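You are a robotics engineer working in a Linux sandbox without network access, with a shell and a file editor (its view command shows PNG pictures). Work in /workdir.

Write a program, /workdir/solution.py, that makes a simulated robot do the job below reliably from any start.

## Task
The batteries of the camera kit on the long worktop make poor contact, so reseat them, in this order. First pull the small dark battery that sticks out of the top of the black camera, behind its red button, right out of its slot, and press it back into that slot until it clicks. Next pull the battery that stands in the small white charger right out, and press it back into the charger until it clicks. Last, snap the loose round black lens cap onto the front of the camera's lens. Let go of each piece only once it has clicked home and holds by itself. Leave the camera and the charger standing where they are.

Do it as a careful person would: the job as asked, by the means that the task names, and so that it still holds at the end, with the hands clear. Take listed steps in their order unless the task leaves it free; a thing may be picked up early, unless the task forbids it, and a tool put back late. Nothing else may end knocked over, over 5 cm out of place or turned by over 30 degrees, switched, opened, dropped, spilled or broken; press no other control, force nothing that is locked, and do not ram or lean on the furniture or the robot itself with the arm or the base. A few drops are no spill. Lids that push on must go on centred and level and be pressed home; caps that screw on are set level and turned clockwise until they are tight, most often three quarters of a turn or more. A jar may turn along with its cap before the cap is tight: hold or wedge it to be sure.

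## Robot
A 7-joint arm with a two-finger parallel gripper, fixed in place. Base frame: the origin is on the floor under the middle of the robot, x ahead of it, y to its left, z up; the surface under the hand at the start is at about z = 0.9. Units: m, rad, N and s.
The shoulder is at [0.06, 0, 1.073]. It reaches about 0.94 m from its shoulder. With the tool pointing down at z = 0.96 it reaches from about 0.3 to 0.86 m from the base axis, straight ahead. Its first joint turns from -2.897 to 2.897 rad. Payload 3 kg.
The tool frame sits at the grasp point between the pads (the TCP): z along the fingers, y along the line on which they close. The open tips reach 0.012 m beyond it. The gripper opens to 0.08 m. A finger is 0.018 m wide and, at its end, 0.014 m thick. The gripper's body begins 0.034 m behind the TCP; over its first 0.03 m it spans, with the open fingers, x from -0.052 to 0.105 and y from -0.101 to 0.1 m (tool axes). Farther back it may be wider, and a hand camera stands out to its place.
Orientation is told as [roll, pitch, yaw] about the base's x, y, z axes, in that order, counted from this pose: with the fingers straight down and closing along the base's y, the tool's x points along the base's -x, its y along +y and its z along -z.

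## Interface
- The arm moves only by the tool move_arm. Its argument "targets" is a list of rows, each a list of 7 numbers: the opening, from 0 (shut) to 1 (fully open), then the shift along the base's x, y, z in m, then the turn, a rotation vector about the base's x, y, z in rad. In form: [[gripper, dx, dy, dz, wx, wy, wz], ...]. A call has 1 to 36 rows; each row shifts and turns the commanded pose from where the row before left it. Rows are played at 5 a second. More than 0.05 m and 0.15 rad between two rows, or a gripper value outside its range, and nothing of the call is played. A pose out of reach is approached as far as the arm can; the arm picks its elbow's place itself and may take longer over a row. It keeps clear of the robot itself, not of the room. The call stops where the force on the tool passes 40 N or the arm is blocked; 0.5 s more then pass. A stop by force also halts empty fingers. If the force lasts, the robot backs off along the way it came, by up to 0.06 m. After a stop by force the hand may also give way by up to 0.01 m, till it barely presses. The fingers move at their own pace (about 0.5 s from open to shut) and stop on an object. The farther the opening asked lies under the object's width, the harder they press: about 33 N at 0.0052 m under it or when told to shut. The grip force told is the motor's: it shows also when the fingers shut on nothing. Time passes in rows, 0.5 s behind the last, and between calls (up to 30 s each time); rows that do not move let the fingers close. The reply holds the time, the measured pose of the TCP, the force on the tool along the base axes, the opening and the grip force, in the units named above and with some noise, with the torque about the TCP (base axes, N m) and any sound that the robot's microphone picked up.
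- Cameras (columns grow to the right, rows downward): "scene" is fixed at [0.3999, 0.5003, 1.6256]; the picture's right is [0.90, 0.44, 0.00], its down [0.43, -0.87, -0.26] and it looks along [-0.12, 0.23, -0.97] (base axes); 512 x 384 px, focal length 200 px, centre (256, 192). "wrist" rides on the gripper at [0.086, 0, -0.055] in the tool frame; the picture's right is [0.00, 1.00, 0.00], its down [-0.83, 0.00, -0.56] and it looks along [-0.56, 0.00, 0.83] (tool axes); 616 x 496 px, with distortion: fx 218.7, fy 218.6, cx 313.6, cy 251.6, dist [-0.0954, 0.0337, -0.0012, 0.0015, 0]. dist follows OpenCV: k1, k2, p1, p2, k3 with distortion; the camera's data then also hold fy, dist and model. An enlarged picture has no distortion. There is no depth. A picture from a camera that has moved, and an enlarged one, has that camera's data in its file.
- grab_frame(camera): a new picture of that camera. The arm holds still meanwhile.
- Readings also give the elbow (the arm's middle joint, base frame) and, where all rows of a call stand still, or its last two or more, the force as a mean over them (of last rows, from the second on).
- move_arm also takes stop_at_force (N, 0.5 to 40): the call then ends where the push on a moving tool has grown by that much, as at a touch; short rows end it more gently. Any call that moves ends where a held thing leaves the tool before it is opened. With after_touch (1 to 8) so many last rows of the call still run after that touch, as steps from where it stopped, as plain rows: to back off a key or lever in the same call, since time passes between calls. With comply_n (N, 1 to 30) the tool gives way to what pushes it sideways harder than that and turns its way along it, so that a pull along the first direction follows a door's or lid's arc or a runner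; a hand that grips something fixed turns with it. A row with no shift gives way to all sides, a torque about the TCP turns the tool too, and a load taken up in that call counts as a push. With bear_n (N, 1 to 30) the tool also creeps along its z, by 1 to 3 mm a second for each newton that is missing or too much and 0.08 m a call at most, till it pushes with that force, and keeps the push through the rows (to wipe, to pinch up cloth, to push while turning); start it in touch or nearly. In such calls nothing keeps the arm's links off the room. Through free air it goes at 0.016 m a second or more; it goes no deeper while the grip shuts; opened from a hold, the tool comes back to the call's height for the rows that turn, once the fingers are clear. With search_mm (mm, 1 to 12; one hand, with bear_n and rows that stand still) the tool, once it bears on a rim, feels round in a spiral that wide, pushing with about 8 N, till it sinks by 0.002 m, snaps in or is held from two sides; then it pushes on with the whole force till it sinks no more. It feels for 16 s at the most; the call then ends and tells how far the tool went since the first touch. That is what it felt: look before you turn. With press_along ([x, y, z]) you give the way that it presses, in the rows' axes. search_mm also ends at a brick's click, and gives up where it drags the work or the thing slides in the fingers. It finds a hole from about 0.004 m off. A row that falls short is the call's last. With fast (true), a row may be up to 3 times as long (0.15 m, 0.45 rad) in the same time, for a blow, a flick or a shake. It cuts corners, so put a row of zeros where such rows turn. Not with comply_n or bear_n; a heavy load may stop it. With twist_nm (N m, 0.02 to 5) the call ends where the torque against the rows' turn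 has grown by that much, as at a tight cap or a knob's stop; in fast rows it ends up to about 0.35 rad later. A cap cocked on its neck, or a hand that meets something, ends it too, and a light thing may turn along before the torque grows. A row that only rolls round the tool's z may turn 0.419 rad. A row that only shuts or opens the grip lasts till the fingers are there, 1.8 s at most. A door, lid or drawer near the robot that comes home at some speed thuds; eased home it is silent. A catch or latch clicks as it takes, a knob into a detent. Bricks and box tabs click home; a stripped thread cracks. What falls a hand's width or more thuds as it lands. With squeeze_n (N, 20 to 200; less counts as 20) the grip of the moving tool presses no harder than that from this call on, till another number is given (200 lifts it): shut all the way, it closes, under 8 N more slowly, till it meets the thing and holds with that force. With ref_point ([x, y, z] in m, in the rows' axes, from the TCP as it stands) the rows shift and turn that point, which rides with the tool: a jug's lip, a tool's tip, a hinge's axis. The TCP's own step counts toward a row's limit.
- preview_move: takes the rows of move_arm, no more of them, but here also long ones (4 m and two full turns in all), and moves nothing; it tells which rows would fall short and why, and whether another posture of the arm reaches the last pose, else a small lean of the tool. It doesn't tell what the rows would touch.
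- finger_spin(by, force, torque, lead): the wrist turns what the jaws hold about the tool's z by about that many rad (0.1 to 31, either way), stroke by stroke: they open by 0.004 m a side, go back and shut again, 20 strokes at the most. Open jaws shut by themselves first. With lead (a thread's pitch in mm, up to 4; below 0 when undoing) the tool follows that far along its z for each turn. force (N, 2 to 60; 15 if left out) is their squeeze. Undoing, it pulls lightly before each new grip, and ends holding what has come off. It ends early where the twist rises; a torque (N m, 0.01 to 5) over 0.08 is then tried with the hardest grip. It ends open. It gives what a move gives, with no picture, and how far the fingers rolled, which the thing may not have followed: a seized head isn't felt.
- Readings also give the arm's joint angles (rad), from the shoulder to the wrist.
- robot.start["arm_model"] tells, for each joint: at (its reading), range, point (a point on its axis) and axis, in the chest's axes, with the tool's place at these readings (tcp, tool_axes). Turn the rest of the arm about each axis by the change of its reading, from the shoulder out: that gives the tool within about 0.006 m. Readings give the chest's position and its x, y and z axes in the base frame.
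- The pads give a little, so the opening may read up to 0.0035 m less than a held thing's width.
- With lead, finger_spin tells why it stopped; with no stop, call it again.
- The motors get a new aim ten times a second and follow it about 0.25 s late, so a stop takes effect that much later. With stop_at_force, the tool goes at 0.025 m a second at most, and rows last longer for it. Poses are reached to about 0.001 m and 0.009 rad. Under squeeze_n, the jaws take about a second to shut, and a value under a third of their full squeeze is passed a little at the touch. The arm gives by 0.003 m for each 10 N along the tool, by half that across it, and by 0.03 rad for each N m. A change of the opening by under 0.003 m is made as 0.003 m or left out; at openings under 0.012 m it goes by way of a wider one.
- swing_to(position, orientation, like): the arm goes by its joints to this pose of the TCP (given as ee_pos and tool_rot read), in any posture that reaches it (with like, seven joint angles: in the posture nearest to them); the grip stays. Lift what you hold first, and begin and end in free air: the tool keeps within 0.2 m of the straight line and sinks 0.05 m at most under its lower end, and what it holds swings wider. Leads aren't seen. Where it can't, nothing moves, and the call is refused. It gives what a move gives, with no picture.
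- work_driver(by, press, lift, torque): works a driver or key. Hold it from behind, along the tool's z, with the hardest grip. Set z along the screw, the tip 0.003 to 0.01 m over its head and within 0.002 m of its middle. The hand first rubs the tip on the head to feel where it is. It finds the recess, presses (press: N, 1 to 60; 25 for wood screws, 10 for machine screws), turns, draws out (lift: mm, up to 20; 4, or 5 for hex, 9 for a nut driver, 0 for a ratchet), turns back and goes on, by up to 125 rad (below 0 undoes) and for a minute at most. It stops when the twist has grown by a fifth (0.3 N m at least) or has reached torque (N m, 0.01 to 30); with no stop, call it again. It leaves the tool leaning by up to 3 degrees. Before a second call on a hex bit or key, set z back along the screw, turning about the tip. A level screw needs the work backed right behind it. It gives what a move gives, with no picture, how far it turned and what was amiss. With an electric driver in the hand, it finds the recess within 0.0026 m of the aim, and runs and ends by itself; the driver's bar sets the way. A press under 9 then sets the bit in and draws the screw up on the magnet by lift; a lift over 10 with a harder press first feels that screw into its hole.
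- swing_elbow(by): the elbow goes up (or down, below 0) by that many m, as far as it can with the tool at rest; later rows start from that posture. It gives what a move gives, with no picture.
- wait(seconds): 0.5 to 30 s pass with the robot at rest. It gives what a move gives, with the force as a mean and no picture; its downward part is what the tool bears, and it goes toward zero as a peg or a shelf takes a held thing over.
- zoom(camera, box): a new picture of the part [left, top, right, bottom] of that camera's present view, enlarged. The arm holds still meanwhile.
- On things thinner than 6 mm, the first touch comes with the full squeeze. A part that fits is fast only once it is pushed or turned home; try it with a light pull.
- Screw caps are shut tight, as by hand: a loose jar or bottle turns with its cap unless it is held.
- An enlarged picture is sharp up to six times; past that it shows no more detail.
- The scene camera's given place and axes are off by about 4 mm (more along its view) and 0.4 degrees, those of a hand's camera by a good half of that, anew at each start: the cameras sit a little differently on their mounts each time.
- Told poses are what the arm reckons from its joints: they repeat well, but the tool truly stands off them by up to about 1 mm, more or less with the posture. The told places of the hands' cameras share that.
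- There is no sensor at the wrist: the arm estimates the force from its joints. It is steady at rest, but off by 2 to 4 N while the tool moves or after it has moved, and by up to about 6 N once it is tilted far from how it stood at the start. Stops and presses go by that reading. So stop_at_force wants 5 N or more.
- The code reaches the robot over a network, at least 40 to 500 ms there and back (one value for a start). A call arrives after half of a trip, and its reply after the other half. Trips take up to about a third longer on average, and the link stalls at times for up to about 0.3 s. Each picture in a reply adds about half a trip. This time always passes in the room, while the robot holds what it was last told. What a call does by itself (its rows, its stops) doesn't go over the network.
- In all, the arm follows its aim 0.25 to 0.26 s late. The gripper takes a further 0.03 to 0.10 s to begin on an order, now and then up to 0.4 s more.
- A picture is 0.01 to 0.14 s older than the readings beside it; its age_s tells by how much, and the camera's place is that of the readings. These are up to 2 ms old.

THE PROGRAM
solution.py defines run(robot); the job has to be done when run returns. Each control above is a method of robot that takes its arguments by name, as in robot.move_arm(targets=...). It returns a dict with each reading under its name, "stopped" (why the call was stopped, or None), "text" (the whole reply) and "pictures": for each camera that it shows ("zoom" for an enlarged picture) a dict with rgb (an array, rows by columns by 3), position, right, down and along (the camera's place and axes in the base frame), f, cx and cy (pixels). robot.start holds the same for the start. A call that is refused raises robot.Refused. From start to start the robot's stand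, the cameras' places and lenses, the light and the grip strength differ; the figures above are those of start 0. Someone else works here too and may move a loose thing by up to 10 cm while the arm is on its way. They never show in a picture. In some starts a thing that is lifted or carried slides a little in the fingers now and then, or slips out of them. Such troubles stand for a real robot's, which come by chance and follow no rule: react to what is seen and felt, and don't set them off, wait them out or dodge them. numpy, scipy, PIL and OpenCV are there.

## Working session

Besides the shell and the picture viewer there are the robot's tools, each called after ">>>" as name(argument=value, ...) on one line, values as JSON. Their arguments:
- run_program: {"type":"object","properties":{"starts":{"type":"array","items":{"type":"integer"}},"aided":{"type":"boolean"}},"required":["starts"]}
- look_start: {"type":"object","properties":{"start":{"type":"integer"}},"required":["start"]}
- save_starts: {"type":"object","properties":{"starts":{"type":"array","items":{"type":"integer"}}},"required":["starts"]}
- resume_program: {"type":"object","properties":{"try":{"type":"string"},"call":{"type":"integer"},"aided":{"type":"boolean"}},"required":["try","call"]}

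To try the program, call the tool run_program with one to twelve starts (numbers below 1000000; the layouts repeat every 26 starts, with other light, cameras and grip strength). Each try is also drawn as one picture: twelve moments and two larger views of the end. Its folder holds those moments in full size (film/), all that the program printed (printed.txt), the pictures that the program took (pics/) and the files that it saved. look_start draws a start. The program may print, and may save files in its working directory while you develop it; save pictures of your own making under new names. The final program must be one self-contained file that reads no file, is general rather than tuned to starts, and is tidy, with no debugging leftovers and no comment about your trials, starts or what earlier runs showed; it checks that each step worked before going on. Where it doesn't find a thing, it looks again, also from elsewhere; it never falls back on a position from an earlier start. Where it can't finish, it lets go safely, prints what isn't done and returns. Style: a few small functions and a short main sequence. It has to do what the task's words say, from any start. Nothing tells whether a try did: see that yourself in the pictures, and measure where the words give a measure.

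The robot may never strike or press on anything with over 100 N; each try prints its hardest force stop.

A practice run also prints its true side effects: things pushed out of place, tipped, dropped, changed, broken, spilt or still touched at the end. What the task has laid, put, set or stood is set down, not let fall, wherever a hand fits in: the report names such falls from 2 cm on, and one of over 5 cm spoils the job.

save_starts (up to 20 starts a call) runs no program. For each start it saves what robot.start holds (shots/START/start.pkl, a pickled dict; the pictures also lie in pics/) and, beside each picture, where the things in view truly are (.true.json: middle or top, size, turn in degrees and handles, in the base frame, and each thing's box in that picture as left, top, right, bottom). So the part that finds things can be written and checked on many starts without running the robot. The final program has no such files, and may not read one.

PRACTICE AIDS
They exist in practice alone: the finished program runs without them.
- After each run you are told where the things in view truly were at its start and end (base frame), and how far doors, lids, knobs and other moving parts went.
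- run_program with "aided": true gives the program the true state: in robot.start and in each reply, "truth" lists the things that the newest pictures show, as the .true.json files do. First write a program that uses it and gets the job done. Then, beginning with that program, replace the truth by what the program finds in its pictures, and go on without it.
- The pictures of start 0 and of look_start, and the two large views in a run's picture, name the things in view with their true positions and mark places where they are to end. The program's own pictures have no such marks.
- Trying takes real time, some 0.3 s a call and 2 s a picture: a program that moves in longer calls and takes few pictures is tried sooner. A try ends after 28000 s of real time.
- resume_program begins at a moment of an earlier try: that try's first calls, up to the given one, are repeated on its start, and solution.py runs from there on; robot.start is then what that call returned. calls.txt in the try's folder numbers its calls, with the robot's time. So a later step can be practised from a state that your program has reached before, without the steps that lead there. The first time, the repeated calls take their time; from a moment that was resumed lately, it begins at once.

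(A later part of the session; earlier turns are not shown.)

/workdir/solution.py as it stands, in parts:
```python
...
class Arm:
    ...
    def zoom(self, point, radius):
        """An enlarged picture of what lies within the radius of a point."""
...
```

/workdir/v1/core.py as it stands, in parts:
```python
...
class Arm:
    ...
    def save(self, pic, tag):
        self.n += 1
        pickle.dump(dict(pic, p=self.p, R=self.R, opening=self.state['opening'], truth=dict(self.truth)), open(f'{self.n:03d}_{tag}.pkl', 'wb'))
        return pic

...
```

View /workdir/m.png

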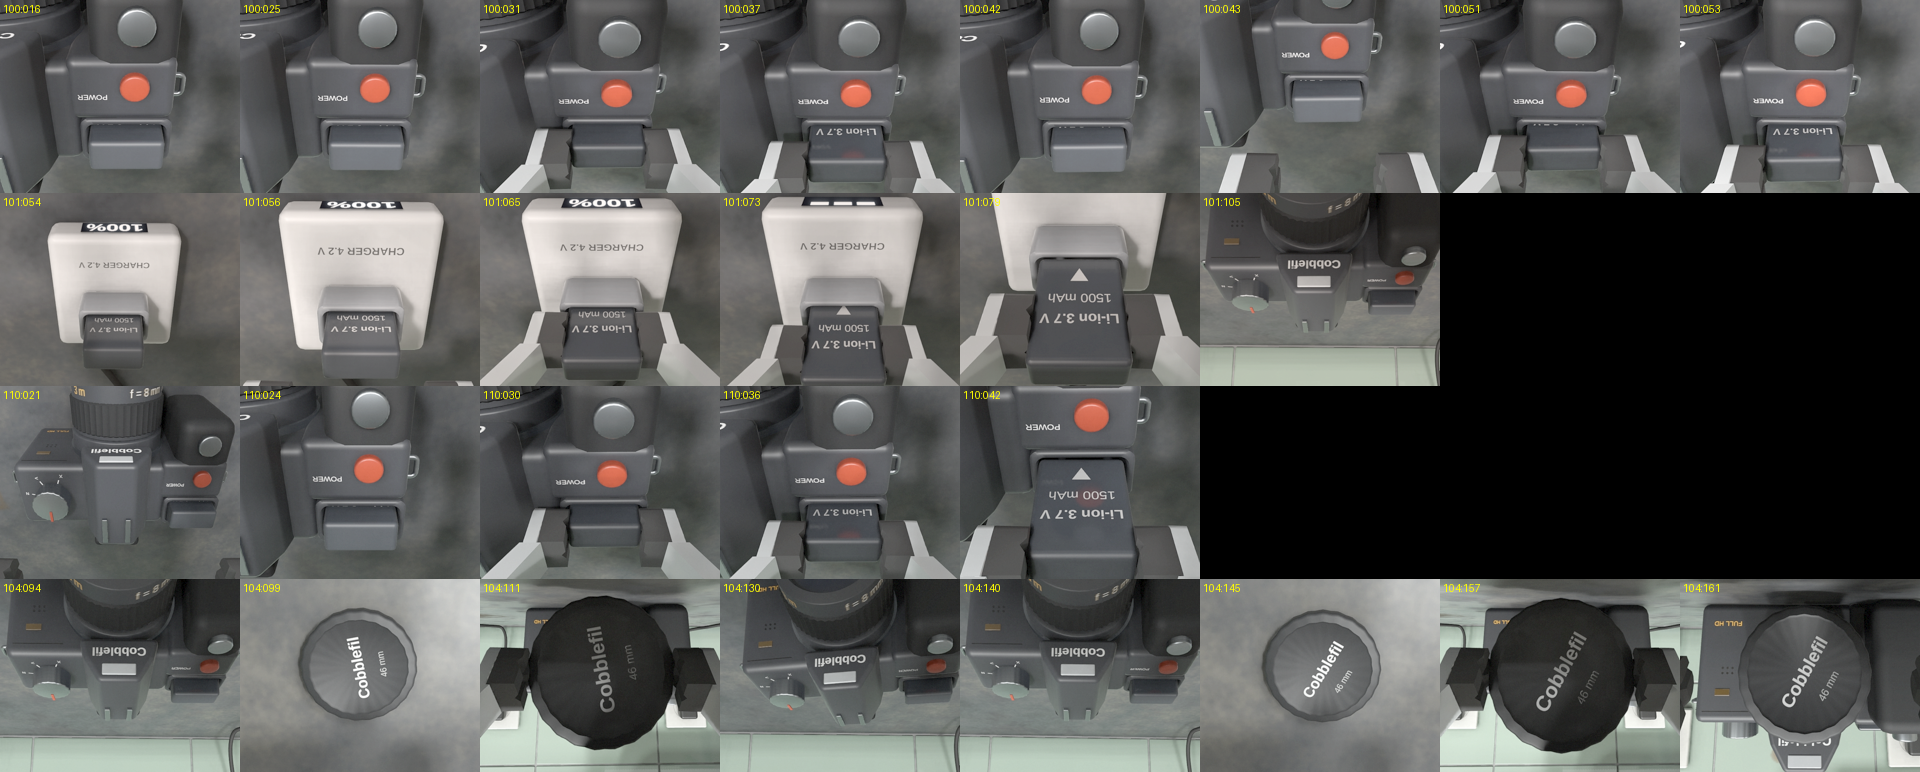

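>>> run_program(starts=[111,112,113,114,115,116,117,118,119,120,121,122], aided=false)

```text
start 111: the program ran to its end; ended at 137 s after 101 calls; force stops 0; side effects: none; picture: runs/097_start111/film.png
truly, at the start (base frame, m): camera middle [0.31, 0.676, 0.948], turned 0.0 degrees; battery charger middle [0.1, 0.726, 0.921], turned 0.0 degrees; lens focus ring middle [0.312, 0.632, 0.937], turned to 0.0 degrees (shut 0.0, open 90.0); lens cap middle [0.5, 0.5, 0.905], turned 0.0 degrees
truly, at the end (base frame, m): camera middle [0.312, 0.679, 0.948], turned 0.0 degrees; battery charger middle [0.1, 0.726, 0.921], turned 0.0 degrees; lens focus ring middle [0.314, 0.635, 0.937], turned to 1.3 degrees (shut 0.0, open 90.0); lens cap middle [0.314, 0.613, 0.937], turned 0.0 degrees; shutter button middle [0.26, 0.651, 0.973], slid to -0.0 (shut 0.0, open 0.002); camera power button middle [0.26, 0.674, 0.973], slid to -0.0 (shut 0.0, open 0.002); mode dial middle [0.356, 0.69, 0.978], turned to 0.0 degrees (shut 0.0, open 200.0); camera battery middle [0.262, 0.702, 0.963], turned 0.0 degrees; spare battery middle [0.1, 0.732, 0.948], turned 0.0 degrees; top drawer middle [0.368, 0.528, 0.769], slid to 0.0 (shut 0.0, open 0.475); teaspoon middle [0.58, 0.61, 0.907], turned 10.0 degrees; battery charger cord middle [0.119, 0.9, 0.935]; second drawer middle [0.368, 0.528, 0.628], slid to 0.0 (shut 0.0, open 0.475)
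truly, parts that move: lens focus ring turns from 0 (shut) to 90 (open) degrees: 0 at the start, 0 to 1.3 on the way, 1.3 at the end; shutter button slides from 0 (shut) to 2 (open) mm: -0 at the start, -0 to -0 on the way, -0 at the end; camera power button slides from 0 (shut) to 2 (open) mm: -0 at the start, -0 to -0 on the way, -0 at the end; mode dial turns from 0 (shut) to 200 (open) degrees: 0 at the start, 0 to 0 on the way, 0 at the end; top drawer slides from 0 (shut) to 475 (open) mm: 0 at the start, 0 to 0 on the way, 0 at the end; second drawer slides from 0 (shut) to 475 (open) mm: 0 at the start, 0 to 0 on the way, 0 at the end; kettle lid turns from 0 (shut) to 82 (open) degrees: -0 at the start, -0 to -0 on the way, -0 at the end; kettle switch turns from 0 (shut) to 14 (open) degrees: 0 at the start, 0 to 0 on the way, 0 at the end

start 112: the program ran to its end; ended at 118 s after 100 calls; force stops 0; side effects: none; picture: runs/097_start112/film.png
truly, at the start (base frame, m): camera middle [0.36, 0.626, 0.948], turned 0.0 degrees; battery charger middle [0.15, 0.676, 0.921], turned 0.0 degrees; lens focus ring middle [0.362, 0.582, 0.937], turned to 0.0 degrees (shut 0.0, open 90.0); lens cap middle [0.55, 0.45, 0.905], turned 0.0 degrees
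truly, at the end (base frame, m): camera middle [0.359, 0.629, 0.948], turned 1.0 degrees; battery charger middle [0.151, 0.677, 0.921], turned 0.0 degrees; lens focus ring middle [0.362, 0.585, 0.937], turned to 0.3 degrees (shut 0.0, open 90.0); lens cap middle [0.362, 0.563, 0.937], turned 1.0 degrees; shutter button middle [0.308, 0.601, 0.973], slid to -0.0 (shut 0.0, open 0.002); camera power button middle [0.307, 0.624, 0.973], slid to -0.0 (shut 0.0, open 0.002); mode dial middle [0.403, 0.641, 0.978], turned to 0.0 degrees (shut 0.0, open 200.0); camera battery middle [0.31, 0.652, 0.963], turned 1.0 degrees; spare battery middle [0.151, 0.684, 0.948], turned 0.0 degrees; top drawer middle [0.418, 0.478, 0.769], slid to 0.0 (shut 0.0, open 0.475); teaspoon middle [0.63, 0.56, 0.907], turned 10.0 degrees; battery charger cord middle [0.169, 0.85, 0.935]; second drawer middle [0.418, 0.478, 0.628], slid to 0.0 (shut 0.0, open 0.475)
truly, parts that move: lens focus ring turns from 0 (shut) to 90 (open) degrees: 0 at the start, 0 to 0.7 on the way, 0.3 at the end; shutter button slides from 0 (shut) to 2 (open) mm: -0 at the start, -0 to -0 on the way, -0 at the end; camera power button slides from 0 (shut) to 2 (open) mm: -0 at the start, -0 to -0 on the way, -0 at the end; mode dial turns from 0 (shut) to 200 (open) degrees: 0 at the start, 0 to 0 on the way, 0 at the end; top drawer slides from 0 (shut) to 475 (open) mm: 0 at the start, 0 to 0 on the way, 0 at the end; second drawer slides from 0 (shut) to 475 (open) mm: 0 at the start, 0 to 0 on the way, 0 at the end; kettle lid turns from 0 (shut) to 82 (open) degrees: -0 at the start, -0 to -0 on the way, -0 at the end; kettle switch turns from 0 (shut) to 14 (open) degrees: 0 at the start, 0 to 0 on the way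, 0 at the end

start 113: the program ran to its end; ended at 152 s after 107 calls; force stops 0; side effects: none; picture: runs/097_start113/film.png
truly, at the start (base frame, m): camera middle [0.676, -0.36, 0.948], turned -90.0 degrees; battery charger middle [0.726, -0.15, 0.921], turned -90.0 degrees; lens focus ring middle [0.632, -0.362, 0.937], turned to 0.0 degrees (shut 0.0, open 90.0); shutter button middle [0.649, -0.308, 0.973], slid to -0.0 (shut 0.0, open 0.002); camera battery middle [0.699, -0.311, 0.962], turned -90.0 degrees; mode dial middle [0.687, -0.404, 0.978], turned to 0.0 degrees (shut 0.0, open 200.0); spare battery middle [0.732, -0.15, 0.947], turned -90.0 degrees
truly, at the end (base frame, m): camera middle [0.677, -0.361, 0.948], turned -89.0 degrees; battery charger middle [0.726, -0.15, 0.921], turned -90.0 degrees; lens focus ring middle [0.634, -0.364, 0.937], turned to 1.4 degrees (shut 0.0, open 90.0); lens cap middle [0.612, -0.365, 0.937], turned -89.0 degrees; shutter button middle [0.65, -0.31, 0.973], slid to -0.0 (shut 0.0, open 0.002); camera power button middle [0.673, -0.309, 0.973], slid to -0.0 (shut 0.0, open 0.002); mode dial middle [0.689, -0.405, 0.978], turned to 0.0 degrees (shut 0.0, open 200.0); camera battery middle [0.701, -0.312, 0.963], turned -89.0 degrees; spare battery middle [0.732, -0.15, 0.948], turned -90.0 degrees; top drawer middle [0.528, -0.418, 0.769], slid to 0.0 (shut 0.0, open 0.475); teaspoon middle [0.61, -0.63, 0.907], turned -80.0 degrees; battery charger cord middle [0.9, -0.169, 0.935]; second drawer middle [0.528, -0.418, 0.628], slid to 0.0 (shut 0.0, open 0.475)
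truly, parts that move: lens focus ring turns from 0 (shut) to 90 (open) degrees: 0 at the start, 0 to 1.4 on the way, 1.4 at the end; shutter button slides from 0 (shut) to 2 (open) mm: -0 at the start, -0 to -0 on the way, -0 at the end; mode dial turns from 0 (shut) to 200 (open) degrees: 0 at the start, 0 to 0 on the way, 0 at the end; top drawer slides from 0 (shut) to 475 (open) mm: 0 at the start, 0 to 0 on the way, 0 at the end; camera power button slides from 0 (shut) to 2 (open) mm: -0 at the start, -0 to -0 on the way, -0 at the end; second drawer slides from 0 (shut) to 475 (open) mm: 0 at the start, 0 to 0 on the way, 0 at the end; kettle lid turns from 0 (shut) to 82 (open) degrees: -0 at the start, -0 to -0 on the way, -0 at the end; kettle switch turns from 0 (shut) to 14 (open) degrees: 0 at the start, 0 to 0 on the way, 0 at the end

start 114: the program ran to its end; ended at 167 s after 102 calls; force stops 0; side effects: none; picture: runs/097_start114/film.png
truly, at the start (base frame, m): camera middle [0.31, 0.726, 0.948], turned 0.0 degrees; battery charger middle [0.1, 0.776, 0.921], turned 0.0 degrees; lens focus ring middle [0.312, 0.682, 0.937], turned to 0.0 degrees (shut 0.0, open 90.0); spare battery middle [0.1, 0.782, 0.947], turned 0.0 degrees
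truly, at the end (base frame, m): camera middle [0.308, 0.73, 0.948], turned 0.0 degrees; battery charger middle [0.098, 0.776, 0.921], turned 1.0 degrees; lens focus ring middle [0.31, 0.686, 0.937], turned to 0.8 degrees (shut 0.0, open 90.0); lens cap middle [0.31, 0.664, 0.937], turned 0.0 degrees; shutter button middle [0.256, 0.703, 0.973], slid to -0.0 (shut 0.0, open 0.002); camera power button middle [0.256, 0.726, 0.973], slid to -0.0 (shut 0.0, open 0.002); mode dial middle [0.352, 0.741, 0.978], turned to 0.0 degrees (shut 0.0, open 200.0); camera battery middle [0.26, 0.754, 0.963], turned 0.0 degrees; spare battery middle [0.097, 0.782, 0.948], turned 0.0 degrees; top drawer middle [0.368, 0.578, 0.769], slid to 0.0 (shut 0.0, open 0.475); teaspoon middle [0.58, 0.66, 0.907], turned 10.0 degrees; battery charger cord middle [0.117, 0.949, 0.935]
truly, parts that move: lens focus ring turns from 0 (shut) to 90 (open) degrees: 0 at the start, 0 to 0.8 on the way, 0.8 at the end; mode dial turns from 0 (shut) to 200 (open) degrees: 0 at the start, 0 to 0 on the way, 0 at the end; top drawer slides from 0 (shut) to 475 (open) mm: 0 at the start, 0 to 0 on the way, 0 at the end; shutter button slides from 0 (shut) to 2 (open) mm: -0 at the start, -0 to -0 on the way, -0 at the end; camera power button slides from 0 (shut) to 2 (open) mm: -0 at the start, -0 to -0 on the way, -0 at the end; second drawer slides from 0 (shut) to 475 (open) mm: 0 at the start, 0 to 0 on the way, 0 at the end; kettle lid turns from 0 (shut) to 82 (open) degrees: -0 at the start, -0 to -0 on the way, -0 at the end

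start 115: the program ran to its end; ended at 127 s after 99 calls; force stops 0; side effects: none; picture: runs/097_start115/film.png
truly, at the start (base frame, m): camera middle [0.31, 0.676, 0.948], turned 0.0 degrees; battery charger middle [0.1, 0.726, 0.921], turned 0.0 degrees; lens focus ring middle [0.312, 0.632, 0.937], turned to 0.0 degrees (shut 0.0, open 90.0); lens cap middle [0.5, 0.5, 0.905], turned 0.0 degrees
truly, at the end (base frame, m): camera middle [0.311, 0.678, 0.948], turned 1.0 degrees; battery charger middle [0.1, 0.726, 0.921], turned 0.0 degrees; lens focus ring middle [0.314, 0.634, 0.937], turned to 1.5 degrees (shut 0.0, open 90.0); lens cap middle [0.314, 0.612, 0.937], turned 1.0 degrees; shutter button middle [0.26, 0.65, 0.973], slid to -0.0 (shut 0.0, open 0.002); camera power button middle [0.259, 0.673, 0.973], slid to -0.0 (shut 0.0, open 0.002); mode dial middle [0.355, 0.69, 0.978], turned to 0.0 degrees (shut 0.0, open 200.0); camera battery middle [0.262, 0.701, 0.963], turned 1.0 degrees; spare battery middle [0.1, 0.732, 0.948], turned 0.0 degrees; top drawer middle [0.368, 0.528, 0.769], slid to 0.0 (shut 0.0, open 0.475); teaspoon middle [0.58, 0.61, 0.907], turned 10.0 degrees; battery charger cord middle [0.118, 0.9, 0.935]; second drawer middle [0.368, 0.528, 0.628], slid to 0.0 (shut 0.0, open 0.475)
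truly, parts that move: lens focus ring turns from 0 (shut) to 90 (open) degrees: 0 at the start, 0 to 1.7 on the way, 1.5 at the end; shutter button slides from 0 (shut) to 2 (open) mm: -0 at the start, -0 to -0 on the way, -0 at the end; camera power button slides from 0 (shut) to 2 (open) mm: -0 at the start, -0 to -0 on the way, -0 at the end; mode dial turns from 0 (shut) to 200 (open) degrees: 0 at the start, 0 to 0 on the way, 0 at the end; top drawer slides from 0 (shut) to 475 (open) mm: 0 at the start, 0 to 0 on the way, 0 at the end; second drawer slides from 0 (shut) to 475 (open) mm: 0 at the start, 0 to 0 on the way, 0 at the end; kettle lid turns from 0 (shut) to 82 (open) degrees: -0 at the start, -0 to -0 on the way, -0 at the end; kettle switch turns from 0 (shut) to 14 (open) degrees: 0 at the start, 0 to 0 on the way, 0 at the end

start 116: the program ran to its end; ended at 199 s after 151 calls; force stops 0; side effects: none; picture: runs/097_start116/film.png
truly, at the start (base frame, m): camera middle [0.36, 0.626, 0.948], turned 0.0 degrees; battery charger middle [0.15, 0.676, 0.921], turned 0.0 degrees; lens focus ring middle [0.362, 0.582, 0.937], turned to 0.0 degrees (shut 0.0, open 90.0)
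truly, at the end (base frame, m): camera middle [0.358, 0.628, 0.948], turned 0.0 degrees; battery charger middle [0.149, 0.676, 0.921], turned 0.0 degrees; lens focus ring middle [0.361, 0.584, 0.937], turned to 6.8 degrees (shut 0.0, open 90.0); lens cap middle [0.361, 0.563, 0.937], turned -180.0 degrees; shutter button middle [0.307, 0.601, 0.973], slid to -0.0 (shut 0.0, open 0.002); camera power button middle [0.307, 0.624, 0.973], slid to -0.0 (shut 0.0, open 0.002); mode dial middle [0.402, 0.64, 0.978], turned to 0.0 degrees (shut 0.0, open 200.0); camera battery middle [0.309, 0.652, 0.963], turned 1.0 degrees; spare battery middle [0.149, 0.683, 0.948], turned 0.0 degrees; top drawer middle [0.418, 0.478, 0.769], slid to 0.0 (shut 0.0, open 0.475); teaspoon middle [0.63, 0.56, 0.907], turned 10.0 degrees; battery charger cord middle [0.168, 0.85, 0.935]; second drawer middle [0.418, 0.478, 0.628], slid to 0.0 (shut 0.0, open 0.475)
truly, parts that move: lens focus ring turns from 0 (shut) to 90 (open) degrees: 0 at the start, 0 to 6.8 on the way, 6.8 at the end; shutter button slides from 0 (shut) to 2 (open) mm: -0 at the start, -0 to -0 on the way, -0 at the end; camera power button slides from 0 (shut) to 2 (open) mm: -0 at the start, -0 to -0 on the way, -0 at the end; mode dial turns from 0 (shut) to 200 (open) degrees: 0 at the start, 0 to 0 on the way, 0 at the end; top drawer slides from 0 (shut) to 475 (open) mm: 0 at the start, 0 to 0 on the way, 0 at the end; second drawer slides from 0 (shut) to 475 (open) mm: 0 at the start, 0 to 0 on the way, 0 at the end; kettle lid turns from 0 (shut) to 82 (open) degrees: -0 at the start, -0 to -0 on the way, -0 at the end; third drawer slides from 0 (shut) to 475 (open) mm: 0 at the start, 0 to 0 on the way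, 0 at the end

start 117: the program ran to its end; ended at 142 s after 106 calls; force stops 0; side effects: none; picture: runs/097_start117/film.png
truly, at the start (base frame, m): camera middle [0.676, -0.36, 0.948], turned -90.0 degrees; battery charger middle [0.726, -0.15, 0.921], turned -90.0 degrees; lens focus ring middle [0.632, -0.362, 0.937], turned to 0.0 degrees (shut 0.0, open 90.0)
truly, at the end (base frame, m): camera middle [0.679, -0.361, 0.948], turned -89.0 degrees; battery charger middle [0.727, -0.15, 0.921], turned -90.0 degrees; lens focus ring middle [0.635, -0.363, 0.937], turned to 0.8 degrees (shut 0.0, open 90.0); lens cap middle [0.613, -0.364, 0.937], turned -89.0 degrees; shutter button middle [0.651, -0.309, 0.973], slid to -0.0 (shut 0.0, open 0.002); camera power button middle [0.674, -0.309, 0.973], slid to -0.0 (shut 0.0, open 0.002); mode dial middle [0.691, -0.404, 0.978], turned to 0.0 degrees (shut 0.0, open 200.0); camera battery middle [0.702, -0.311, 0.963], turned -89.0 degrees; spare battery middle [0.733, -0.15, 0.948], turned -90.0 degrees; top drawer middle [0.528, -0.418, 0.769], slid to 0.0 (shut 0.0, open 0.475); teaspoon middle [0.61, -0.63, 0.907], turned -80.0 degrees; battery charger cord middle [0.9, -0.169, 0.935]; second drawer middle [0.528, -0.418, 0.628], slid to 0.0 (shut 0.0, open 0.475)
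truly, parts that move: lens focus ring turns from 0 (shut) to 90 (open) degrees: 0 at the start, 0 to 0.8 on the way, 0.8 at the end; shutter button slides from 0 (shut) to 2 (open) mm: -0 at the start, -0 to -0 on the way, -0 at the end; mode dial turns from 0 (shut) to 200 (open) degrees: 0 at the start, 0 to 0 on the way, 0 at the end; top drawer slides from 0 (shut) to 475 (open) mm: 0 at the start, 0 to 0 on the way, 0 at the end; camera power button slides from 0 (shut) to 2 (open) mm: -0 at the start, -0 to -0 on the way, -0 at the end; second drawer slides from 0 (shut) to 475 (open) mm: 0 at the start, 0 to 0 on the way, 0 at the end; kettle lid turns from 0 (shut) to 82 (open) degrees: -0 at the start, -0 to -0 on the way, -0 at the end; kettle switch turns from 0 (shut) to 14 (open) degrees: 0 at the start, 0 to 0 on the way, 0 at the end

start 118: the program ran to its end; ended at 125 s after 95 calls; force stops 0; side effects: none; picture: runs/097_start118/film.png
truly, at the start (base frame, m): camera middle [0.31, 0.726, 0.948], turned 0.0 degrees; battery charger middle [0.1, 0.776, 0.921], turned 0.0 degrees; lens focus ring middle [0.312, 0.682, 0.937], turned to 0.0 degrees (shut 0.0, open 90.0)
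truly, at the end (base frame, m): camera middle [0.31, 0.729, 0.948], turned 1.0 degrees; battery charger middle [0.1, 0.776, 0.921], turned 0.0 degrees; lens focus ring middle [0.312, 0.685, 0.937], turned to 0.9 degrees (shut 0.0, open 90.0); lens cap middle [0.313, 0.663, 0.937], turned 1.0 degrees; shutter button middle [0.258, 0.701, 0.973], slid to -0.0 (shut 0.0, open 0.002); camera power button middle [0.258, 0.724, 0.973], slid to -0.0 (shut 0.0, open 0.002); mode dial middle [0.353, 0.741, 0.978], turned to 0.0 degrees (shut 0.0, open 200.0); camera battery middle [0.26, 0.752, 0.963], turned 1.0 degrees; spare battery middle [0.1, 0.782, 0.948], turned 0.0 degrees; teaspoon middle [0.58, 0.66, 0.907], turned 10.0 degrees; battery charger cord middle [0.119, 0.95, 0.935]
truly, parts that move: lens focus ring turns from 0 (shut) to 90 (open) degrees: 0 at the start, 0 to 0.9 on the way, 0.9 at the end; mode dial turns from 0 (shut) to 200 (open) degrees: 0 at the start, 0 to 0 on the way, 0 at the end; top drawer slides from 0 (shut) to 475 (open) mm: 0 at the start, 0 to 0 on the way, 0 at the end; shutter button slides from 0 (shut) to 2 (open) mm: -0 at the start, -0 to -0 on the way, -0 at the end; camera power button slides from 0 (shut) to 2 (open) mm: -0 at the start, -0 to -0 on the way, -0 at the end; second drawer slides from 0 (shut) to 475 (open) mm: 0 at the start, 0 to 0 on the way, 0 at the end; kettle lid turns from 0 (shut) to 82 (open) degrees: -0 at the start, -0 to -0 on the way, -0 at the end; kettle switch turns from 0 (shut) to 14 (open) degrees: 0 at the start, 0 to 0 on the way, 0 at the end

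start 119: the program ran to its end; ended at 231 s after 139 calls; force stops 0; side effects: none; picture: runs/097_start119/film.png
truly, at the start (base frame, m): camera middle [0.31, 0.676, 0.948], turned 0.0 degrees; battery charger middle [0.1, 0.726, 0.921], turned 0.0 degrees; lens focus ring middle [0.312, 0.632, 0.937], turned to 0.0 degrees (shut 0.0, open 90.0); spare battery middle [0.1, 0.732, 0.947], turned 0.0 degrees; shutter button middle [0.258, 0.649, 0.973], slid to -0.0 (shut 0.0, open 0.002); camera battery middle [0.261, 0.699, 0.962], turned 0.0 degrees; mode dial middle [0.354, 0.687, 0.978], turned to 0.0 degrees (shut 0.0, open 200.0); tea towel middle [-0.202, 0.74, 0.903], its own corners [[-0.316, 0.573, 0.901], [-0.311, 0.575, 0.903], [-0.312, 0.582, 0.904], [-0.312, 0.586, 0.906]], 27% lying open; jar of coffee beans middle [-0.01, 0.949, 1.342], turned 1.0 degrees; jar of corn flakes middle [0.102, 0.949, 1.342], turned 9.0 degrees; kitchen roll middle [-0.148, 0.943, 1.181], turned 0.0 degrees; battery charger cord middle [0.119, 0.9, 0.935]
truly, at the end (base frame, m): camera middle [0.308, 0.68, 0.948], turned 0.0 degrees; battery charger middle [0.099, 0.725, 0.921], turned 0.0 degrees; lens focus ring middle [0.31, 0.636, 0.937], turned to 1.0 degrees (shut 0.0, open 90.0); lens cap middle [0.31, 0.614, 0.937], turned 180.0 degrees; shutter button middle [0.256, 0.653, 0.973], slid to -0.0 (shut 0.0, open 0.002); camera power button middle [0.256, 0.676, 0.973], slid to -0.0 (shut 0.0, open 0.002); mode dial middle [0.352, 0.691, 0.978], turned to 0.0 degrees (shut 0.0, open 200.0); camera battery middle [0.26, 0.704, 0.963], turned 0.0 degrees; spare battery middle [0.099, 0.731, 0.948], turned 0.0 degrees; top drawer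 middle [0.368, 0.528, 0.769], slid to 0.0 (shut 0.0, open 0.475); teaspoon middle [0.58, 0.61, 0.907], turned 10.0 degrees; battery charger cord middle [0.119, 0.899, 0.935]; second drawer middle [0.368, 0.528, 0.628], slid to 0.0 (shut 0.0, open 0.475)
truly, parts that move: lens focus ring turns from 0 (shut) to 90 (open) degrees: 0 at the start, 0 to 1 on the way, 1 at the end; shutter button slides from 0 (shut) to 2 (open) mm: -0 at the start, -0 to -0 on the way, -0 at the end; mode dial turns from 0 (shut) to 200 (open) degrees: 0 at the start, 0 to 0 on the way, 0 at the end; top drawer slides from 0 (shut) to 475 (open) mm: 0 at the start, 0 to 0 on the way, 0 at the end; camera power button slides from 0 (shut) to 2 (open) mm: -0 at the start, -0 to -0 on the way, -0 at the end; second drawer slides from 0 (shut) to 475 (open) mm: 0 at the start, 0 to 0 on the way, 0 at the end; kettle lid turns from 0 (shut) to 82 (open) degrees: -0 at the start, -0 to -0 on the way, -0 at the end; third drawer slides from 0 (shut) to 475 (open) mm: 0 at the start, 0 to 0 on the way, 0 at the end

start 120: the program ran to its end; ended at 132 s after 101 calls; force stops 0; side effects: none; picture: runs/097_start120/film.png
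truly, at the start (base frame, m): camera middle [0.676, -0.36, 0.948], turned -90.0 degrees; battery charger middle [0.726, -0.15, 0.921], turned -90.0 degrees; lens focus ring middle [0.632, -0.362, 0.937], turned to 0.0 degrees (shut 0.0, open 90.0); shutter button middle [0.649, -0.308, 0.973], slid to -0.0 (shut 0.0, open 0.002); spare battery middle [0.732, -0.15, 0.947], turned -90.0 degrees; camera battery middle [0.699, -0.311, 0.962], turned -90.0 degrees
truly, at the end (base frame, m): camera middle [0.678, -0.359, 0.948], turned -90.0 degrees; battery charger middle [0.727, -0.149, 0.921], turned -90.0 degrees; lens focus ring middle [0.634, -0.36, 0.937], turned to 0.7 degrees (shut 0.0, open 90.0); lens cap middle [0.612, -0.36, 0.937], turned -90.0 degrees; shutter button middle [0.652, -0.306, 0.973], slid to -0.0 (shut 0.0, open 0.002); camera power button middle [0.675, -0.307, 0.973], slid to -0.0 (shut 0.0, open 0.002); mode dial middle [0.689, -0.403, 0.978], turned to 0.0 degrees (shut 0.0, open 200.0); camera battery middle [0.702, -0.31, 0.963], turned -91.0 degrees; spare battery middle [0.733, -0.149, 0.948], turned -90.0 degrees; top drawer middle [0.528, -0.418, 0.769], slid to 0.0 (shut 0.0, open 0.475); teaspoon middle [0.61, -0.63, 0.907], turned -80.0 degrees; battery charger cord middle [0.9, -0.168, 0.935]; second drawer middle [0.528, -0.418, 0.628], slid to 0.0 (shut 0.0, open 0.475)
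truly, parts that move: lens focus ring turns from 0 (shut) to 90 (open) degrees: 0 at the start, 0 to 0.8 on the way, 0.7 at the end; shutter button slides from 0 (shut) to 2 (open) mm: -0 at the start, -0 to -0 on the way, -0 at the end; mode dial turns from 0 (shut) to 200 (open) degrees: 0 at the start, 0 to 0 on the way, 0 at the end; top drawer slides from 0 (shut) to 475 (open) mm: 0 at the start, 0 to 0 on the way, 0 at the end; camera power button slides from 0 (shut) to 2 (open) mm: -0 at the start, -0 to -0 on the way, -0 at the end; second drawer slides from 0 (shut) to 475 (open) mm: 0 at the start, 0 to 0 on the way, 0 at the end; kettle lid turns from 0 (shut) to 82 (open) degrees: -0 at the start, -0 to -0 on the way, -0 at the end; kettle switch turns from 0 (shut) to 14 (open) degrees: 0 at the start, 0 to 0 on the way, 0 at the end

start 121: the program ran to its end; ended at 144 s after 116 calls; force stops 0; side effects: none; picture: runs/097_start121/film.png
truly, at the start (base frame, m): camera middle [0.31, 0.726, 0.948], turned 0.0 degrees; battery charger middle [0.1, 0.776, 0.921], turned 0.0 degrees; lens focus ring middle [0.312, 0.682, 0.937], turned to 0.0 degrees (shut 0.0, open 90.0); shutter button middle [0.258, 0.699, 0.973], slid to -0.0 (shut 0.0, open 0.002); camera power button middle [0.258, 0.722, 0.973], slid to -0.0 (shut 0.0, open 0.002)
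truly, at the end (base frame, m): camera middle [0.31, 0.729, 0.948], turned 0.0 degrees; battery charger middle [0.099, 0.776, 0.921], turned 0.0 degrees; lens focus ring middle [0.311, 0.685, 0.937], turned to 0.8 degrees (shut 0.0, open 90.0); lens cap middle [0.311, 0.663, 0.937], turned 0.0 degrees; shutter button middle [0.258, 0.702, 0.973], slid to -0.0 (shut 0.0, open 0.002); camera power button middle [0.258, 0.725, 0.973], slid to -0.0 (shut 0.0, open 0.002); mode dial middle [0.354, 0.74, 0.978], turned to 0.0 degrees (shut 0.0, open 200.0); camera battery middle [0.261, 0.753, 0.963], turned 0.0 degrees; spare battery middle [0.099, 0.782, 0.948], turned 0.0 degrees; top drawer middle [0.368, 0.578, 0.769], slid to 0.0 (shut 0.0, open 0.475); teaspoon middle [0.58, 0.66, 0.907], turned 10.0 degrees; battery charger cord middle [0.118, 0.95, 0.935]; second drawer middle [0.368, 0.578, 0.628], slid to 0.0 (shut 0.0, open 0.475)
truly, parts that move: lens focus ring turns from 0 (shut) to 90 (open) degrees: 0 at the start, 0 to 0.9 on the way, 0.8 at the end; shutter button slides from 0 (shut) to 2 (open) mm: -0 at the start, -0 to -0 on the way, -0 at the end; camera power button slides from 0 (shut) to 2 (open) mm: -0 at the start, -0 to -0 on the way, -0 at the end; mode dial turns from 0 (shut) to 200 (open) degrees: 0 at the start, 0 to 0 on the way, 0 at the end; top drawer slides from 0 (shut) to 475 (open) mm: 0 at the start, 0 to 0 on the way, 0 at the end; second drawer slides from 0 (shut) to 475 (open) mm: 0 at the start, 0 to 0 on the way, 0 at the end; kettle lid turns from 0 (shut) to 82 (open) degrees: -0 at the start, -0 to -0 on the way, -0 at the end; kettle switch turns from 0 (shut) to 14 (open) degrees: 0 at the start, 0 to 0 on the way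, 0 at the end

start 122: the program ran to its end; ended at 160 s after 101 calls; force stops 0; side effects: none; picture: runs/097_start122/film.png
truly, at the start (base frame, m): camera middle [0.31, 0.676, 0.948], turned 0.0 degrees; battery charger middle [0.1, 0.726, 0.921], turned 0.0 degrees; lens focus ring middle [0.312, 0.632, 0.937], turned to 0.0 degrees (shut 0.0, open 90.0); spare battery middle [0.1, 0.732, 0.947], turned 0.0 degrees; camera battery middle [0.261, 0.699, 0.962], turned 0.0 degrees
truly, at the end (base frame, m): camera middle [0.311, 0.679, 0.948], turned 1.0 degrees; battery charger middle [0.1, 0.727, 0.921], turned 0.0 degrees; lens focus ring middle [0.313, 0.635, 0.937], turned to 0.9 degrees (shut 0.0, open 90.0); lens cap middle [0.313, 0.613, 0.937], turned 1.0 degrees; shutter button middle [0.259, 0.652, 0.973], slid to -0.0 (shut 0.0, open 0.002); camera power button middle [0.259, 0.675, 0.973], slid to -0.0 (shut 0.0, open 0.002); mode dial middle [0.355, 0.691, 0.978], turned to 0.0 degrees (shut 0.0, open 200.0); camera battery middle [0.262, 0.702, 0.963], turned 1.0 degrees; spare battery middle [0.1, 0.733, 0.948], turned 0.0 degrees; top drawer middle [0.368, 0.528, 0.769], slid to 0.0 (shut 0.0, open 0.475); teaspoon middle [0.58, 0.61, 0.907], turned 10.0 degrees; battery charger cord middle [0.119, 0.9, 0.935]; second drawer middle [0.368, 0.528, 0.628], slid to 0.0 (shut 0.0, open 0.475)
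truly, parts that move: lens focus ring turns from 0 (shut) to 90 (open) degrees: 0 at the start, 0 to 0.9 on the way, 0.9 at the end; shutter button slides from 0 (shut) to 2 (open) mm: -0 at the start, -0 to -0 on the way, -0 at the end; mode dial turns from 0 (shut) to 200 (open) degrees: 0 at the start, 0 to 0 on the way, 0 at the end; top drawer slides from 0 (shut) to 475 (open) mm: 0 at the start, 0 to 0 on the way, 0 at the end; camera power button slides from 0 (shut) to 2 (open) mm: -0 at the start, -0 to -0 on the way, -0 at the end; second drawer slides from 0 (shut) to 475 (open) mm: 0 at the start, 0 to 0 on the way, 0 at the end; kettle lid turns from 0 (shut) to 82 (open) degrees: -0 at the start, -0 to -0 on the way, -0 at the end; kettle switch turns from 0 (shut) to 14 (open) degrees: 0 at the start, 0 to 0 on the way, 0 at the end
```

```bash
cd /workdir/runs; for d in 097_start*; do echo -n "$d:[$(cat $d/printed.txt)] "; done; echo; cmp 097_start122/solution.py ../solution.py && cmp 096_start99/solution.py ../solution.py && echo same
for d in 096_start* 097_start*; do echo -n "$d $(ls $d/pics/*zoom.png | wc -l); "; done; echo
python - <<'E'
from PIL import Image, ImageDraw
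import glob,os
W,H=160,129
tiles=[]
for s in (113,116,117,119,121):
    fs=sorted(glob.glob(f'097_start{s}/pics/*zoom.png'))[4:]
    row=[]
    for f in fs:
        t=Image.open(f).convert('RGB').resize((W,H)).point(lambda v:int(255*(v/255)**0.65))
        ImageDraw.Draw(t).text((3,3),f'{s}:{os.path.basename(f)[:3]}',fill='yellow'); row.append(t)
    tiles+= [row[i:i+12] for i in range(0,len(row),12)]
im=Image.new('RGB',(W*12,H*len(tiles)))
for r,row in enumerate(tiles):
    for c,t in enumerate(row): im.paste(t,(c*W,r*H))
im.save('/workdir/m.png')
E
for s in 116 119 121; do echo == $s; sed -n '14,$p' 097_start$s/calls.txt | tr '\n' ';' | sed 's/ s move_arm//g'; echo; done
```

```text
097_start111:[] 097_start112:[] 097_start113:[] 097_start114:[] 097_start115:[] 097_start116:[] 097_start117:[] 097_start118:[] 097_start119:[] 097_start120:[] 097_start121:[] 097_start122:[] 
same
096_start100 21; 096_start101 17; 096_start102 16; 096_start103 16; 096_start104 20; 096_start105 17; 096_start106 16; 096_start107 16; 096_start108 16; 096_start109 16; 096_start110 17; 096_start99 16; 097_start111 16; 097_start112 16; 097_start113 17; 097_start114 17; 097_start115 16; 097_start116 22; 097_start117 17; 097_start118 16; 097_start119 20; 097_start120 16; 097_start121 20; 097_start122 16; 
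== 116
14 16.4 s zoom;15 17.3;16 18.1;17 22.1;18 23.3;19 23.4 s zoom;20 24.4;21 25.4;22 26.4;23 27.7;24 27.8 s zoom;25 29.5;26 30.4;27 31.2;28 36.8;29 38.0;30 38.8;31 39.6;32 40.4;33 41.2;34 42.4;35 44.0;36 45.4;37 46.7;38 48.5;39 48.5 s grab_frame;40 51.0;41 51.1 s zoom;42 52.2;43 52.3 s zoom;44 53.2;45 54.0;46 57.0;47 58.6;48 60.3;49 61.5;50 61.6 s zoom;51 62.6;52 63.6;53 64.6;54 65.9;55 66.0 s zoom;56 67.7;57 68.9;58 69.7;59 73.7;60 74.9;61 75.7;62 76.5;63 77.3;64 78.1;65 79.3;66 80.7;67 82.0;68 83.3;69 85.3;70 87.6;71 87.7 s zoom;72 89.2;73 90.0;74 91.6;75 93.1;76 94.9;77 96.1;78 97.3;79 98.9;80 99.0 s zoom;81 101.0;82 101.1 s grab_frame;83 104.4;84 104.5 s zoom;85 106.2;86 107.2;87 109.2;88 110.4;89 111.6;90 112.9;91 114.3;92 118.1;93 118.2 s zoom;94 120.4;95 120.5 s grab_frame;96 123.9;97 124.0 s zoom;98 125.7;99 126.7;100 128.9;101 130.1;102 131.3;103 133.2;104 137.0;105 138.0;106 139.0;107 139.1 s zoom;108 140.0;109 140.8;110 141.6;111 142.4;112 143.2;113 144.6;114 145.8;115 148.4;116 150.6;117 151.6;118 153.5;119 154.8;120 156.0;121 157.9;122 160.8;123 160.8 s zoom;124 162.5;125 163.4;126 164.9;127 166.3;128 168.3;129 169.7;130 170.9;131 172.5;132 172.6 s zoom;133 174.8;134 174.9 s grab_frame;135 178.3;136 178.4 s zoom;137 180.1;138 181.1;139 183.2;140 184.8;141 186.0;142 187.8;143 191.6;144 192.6;145 193.6;146 193.7 s zoom;147 194.6;148 196.0;149 197.2;150 197.3 s zoom;151 198.7;
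== 119
14 22.4 s zoom;15 23.7;16 24.8;17 29.3;18 30.8;19 31.2 s zoom;20 33.0;21 33.4 s zoom;22 35.5;23 36.9;24 38.0;25 44.1;26 45.6;27 46.7;28 47.8;29 49.0;30 50.1;31 51.2;32 52.2;33 53.9;34 55.3;35 57.1;36 58.8;37 60.8;38 61.2 s grab_frame;39 64.0;40 64.5 s zoom;41 66.1;42 66.5 s zoom;43 67.8;44 68.8;45 72.1;46 73.6;47 76.0;48 77.5;49 77.9 s zoom;50 79.4;51 80.6;52 82.0;53 83.3;54 84.4;55 84.7 s zoom;56 86.9;57 88.5;58 89.6;59 94.1;60 95.5;61 96.7;62 97.8;63 98.9;64 100.1;65 101.2;66 102.7;67 104.2;68 106.1;69 107.6;70 110.5;71 112.8;72 113.2 s zoom;73 115.2;74 116.3;75 118.2;76 120.0;77 122.0;78 123.8;79 125.2;80 127.1;81 127.5 s zoom;82 129.9;83 130.3 s grab_frame;84 134.4;85 134.7 s zoom;86 137.6;87 139.0;88 141.2;89 143.2;90 144.8;91 147.0;92 151.4;93 152.7;94 153.8;95 154.2 s zoom;96 155.6;97 156.7;98 158.5;99 159.7;100 160.7;101 162.4;102 163.9;103 167.3;104 170.2;105 171.5;106 173.9;107 175.5;108 176.9;109 179.1;110 182.4;111 182.7 s zoom;112 184.6;113 185.9;114 187.8;115 189.6;116 192.0;117 193.9;118 195.5;119 197.4;120 197.8 s zoom;121 200.3;122 200.8 s grab_frame;123 204.8;124 205.1 s zoom;125 207.4;126 208.7;127 211.3;128 212.8;129 214.3;130 216.4;131 220.7;132 222.0;133 223.3;134 223.6 s zoom;135 224.9;136 226.6;137 228.0;138 228.5 s zoom;139 230.4;
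== 121
14 17.0 s zoom;15 17.8;16 18.6;17 22.8;18 24.0;19 24.1 s zoom;20 25.1;21 26.1;22 27.2;23 28.6;24 28.7 s zoom;25 30.3;26 31.3;27 32.1;28 37.8;29 39.0;30 39.8;31 40.5;32 41.3;33 42.1;34 42.9;35 44.0;36 45.6;37 47.0;38 48.3;39 50.1;40 50.2 s grab_frame;41 52.6;42 52.7 s zoom;43 53.9;44 54.0 s zoom;45 54.8;46 55.6;47 58.6;48 60.0;49 61.9;50 63.2;51 63.3 s zoom;52 64.7;53 64.7 s zoom;54 66.1;55 67.5;56 68.2;57 69.0;58 69.1 s zoom;59 69.2 s zoom;60 70.0;61 70.8;62 73.8;63 75.2;64 77.2;65 78.0;66 79.3;67 79.4 s zoom;68 80.8;69 80.8 s zoom;70 82.5;71 83.6;72 84.4;73 88.7;74 90.0;75 90.8;76 91.6;77 92.4;78 93.1;79 93.9;80 94.9;81 95.7;82 97.2;83 99.0;84 100.3;85 101.5;86 103.5;87 105.5;88 105.6 s zoom;89 107.0;90 107.8;91 109.5;92 110.9;93 112.7;94 114.1;95 115.3;96 117.0;97 117.1 s zoom;98 119.1;99 119.2 s grab_frame;100 123.6;101 123.7 s zoom;102 126.0;103 126.9;104 129.0;105 130.7;106 131.9;107 133.7;108 137.6;109 138.6;110 139.4;111 139.4 s zoom;112 140.3;113 141.6;114 142.8;115 142.9 s zoom;116 144.3;
```

View /workdir/m.png

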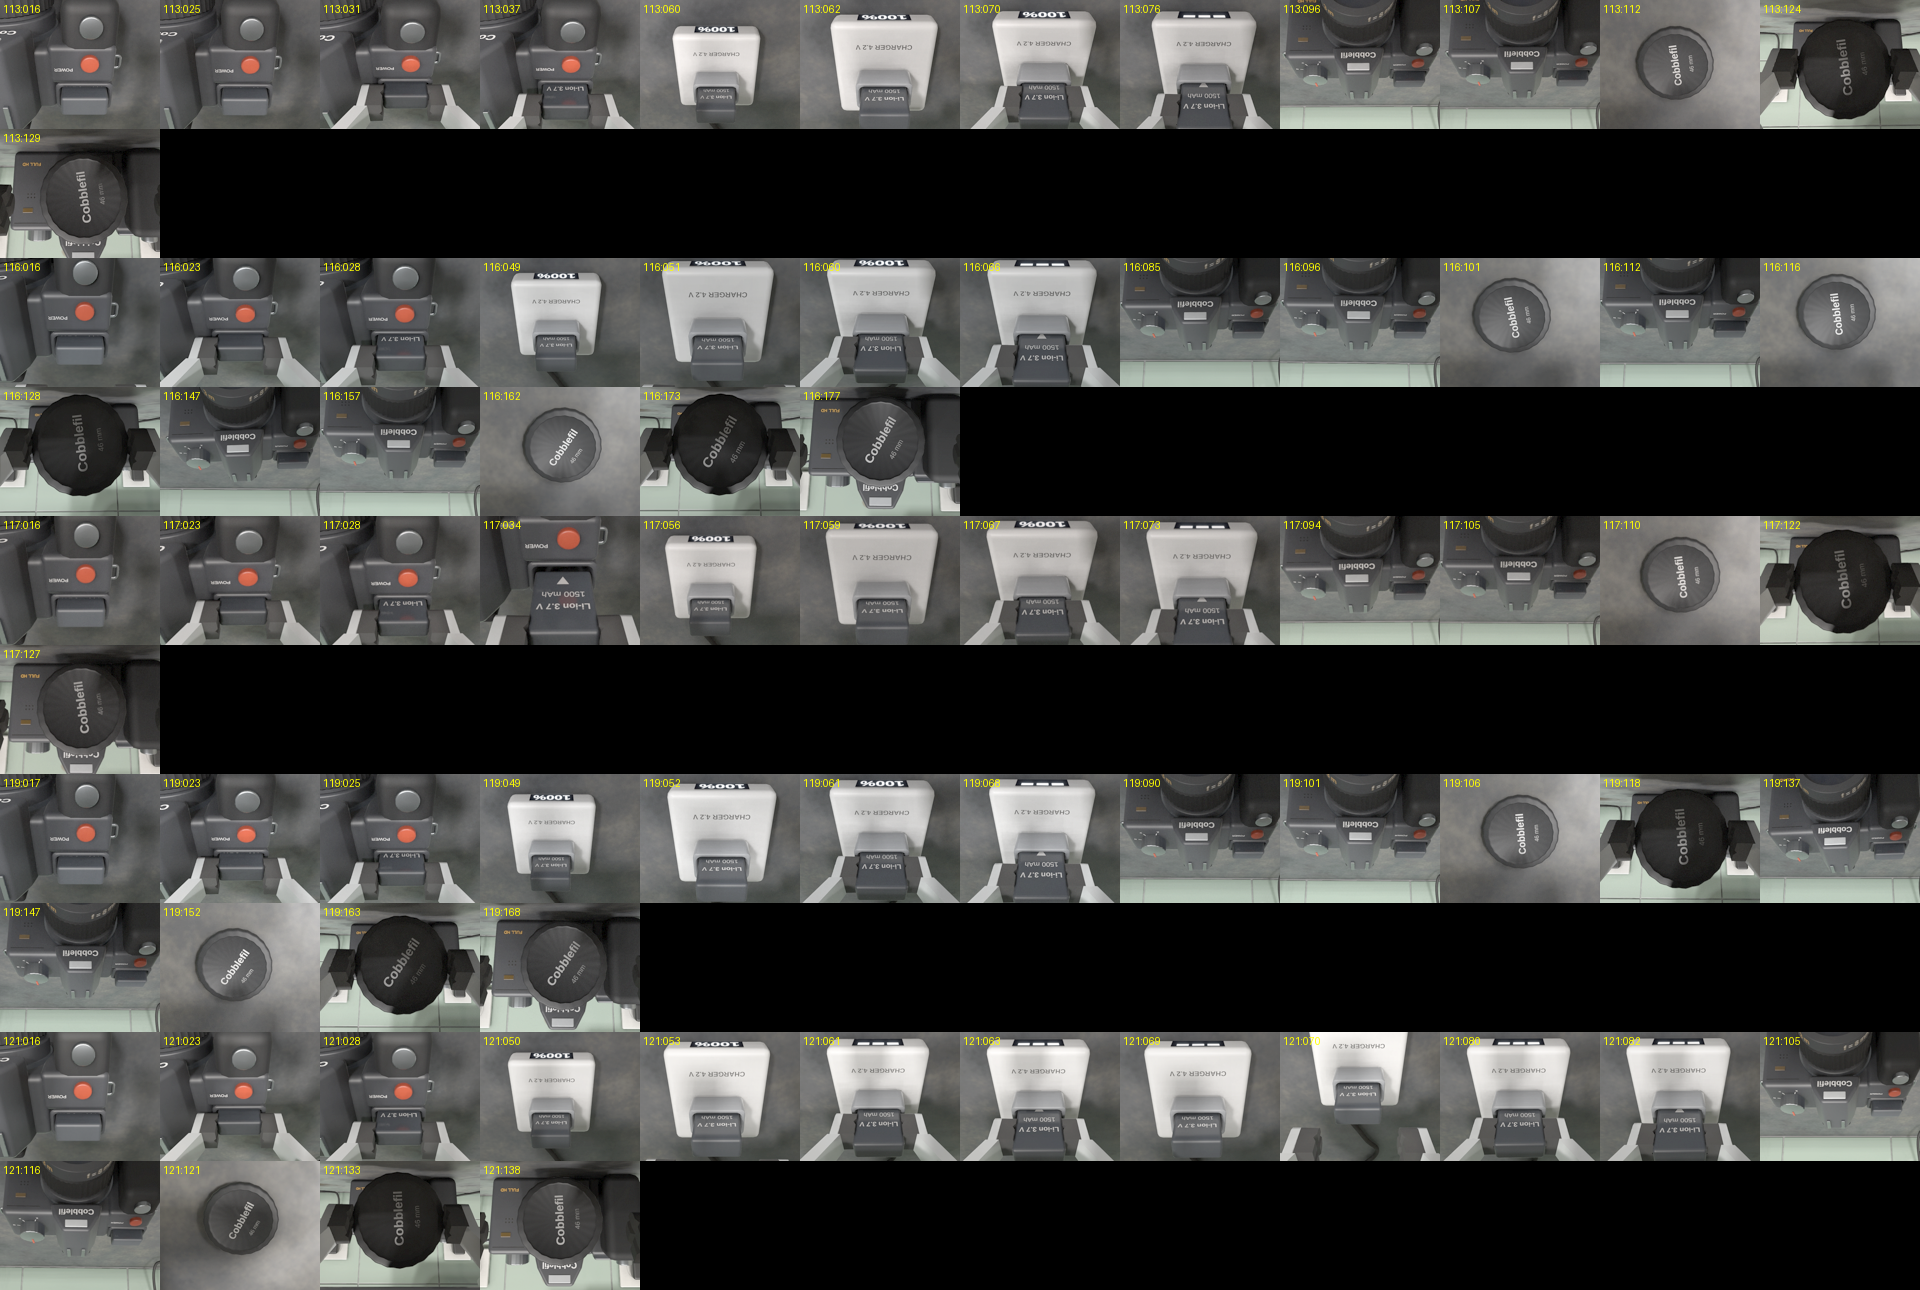

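```bash
cd /workdir/runs; ls 097_start122/film; python - <<'E'
from PIL import Image, ImageDraw
import glob,os
W,H=128,103
rows=[]
for d in ('096_start105','097_start114'):
    row=[]
    for f in sorted(glob.glob(f'{d}/pics/*zoom.png'))[:15]:
        t=Image.open(f).convert('RGB').resize((W,H)).point(lambda v:int(255*(v/255)**0.65))
        ImageDraw.Draw(t).text((3,3),f'{d[-3:]}:{os.path.basename(f)[:3]}',fill='yellow'); row.append(t)
    rows.append(row)
im=Image.new('RGB',(1920,H*2+3*193))
for r,row in enumerate(rows):
    for c,t in enumerate(row): im.paste(t,(c*W,r*H))
ds=sorted(glob.glob('096_start*')+glob.glob('097_start*'),key=lambda d:int(d.split('start')[1]))
for i,d in enumerate(ds):
    t=Image.open(sorted(glob.glob(f'{d}/pics/*zoom.png'))[-1]).convert('RGB').resize((240,193)).point(lambda v:int(255*(v/255)**0.65))
    ImageDraw.Draw(t).text((3,3),d.split('start')[1],fill='yellow'); im.paste(t,(i%8*240,2*H+i//8*193))
im.save('/workdir/m.png')
E
```

```text
00_0s.png
01_15s.png
02_35s.png
03_47s.png
04_58s.png
05_73s.png
06_90s.png
07_101s.png
08_114s.png
09_128s.png
10_150s.png
11_160s.png
```

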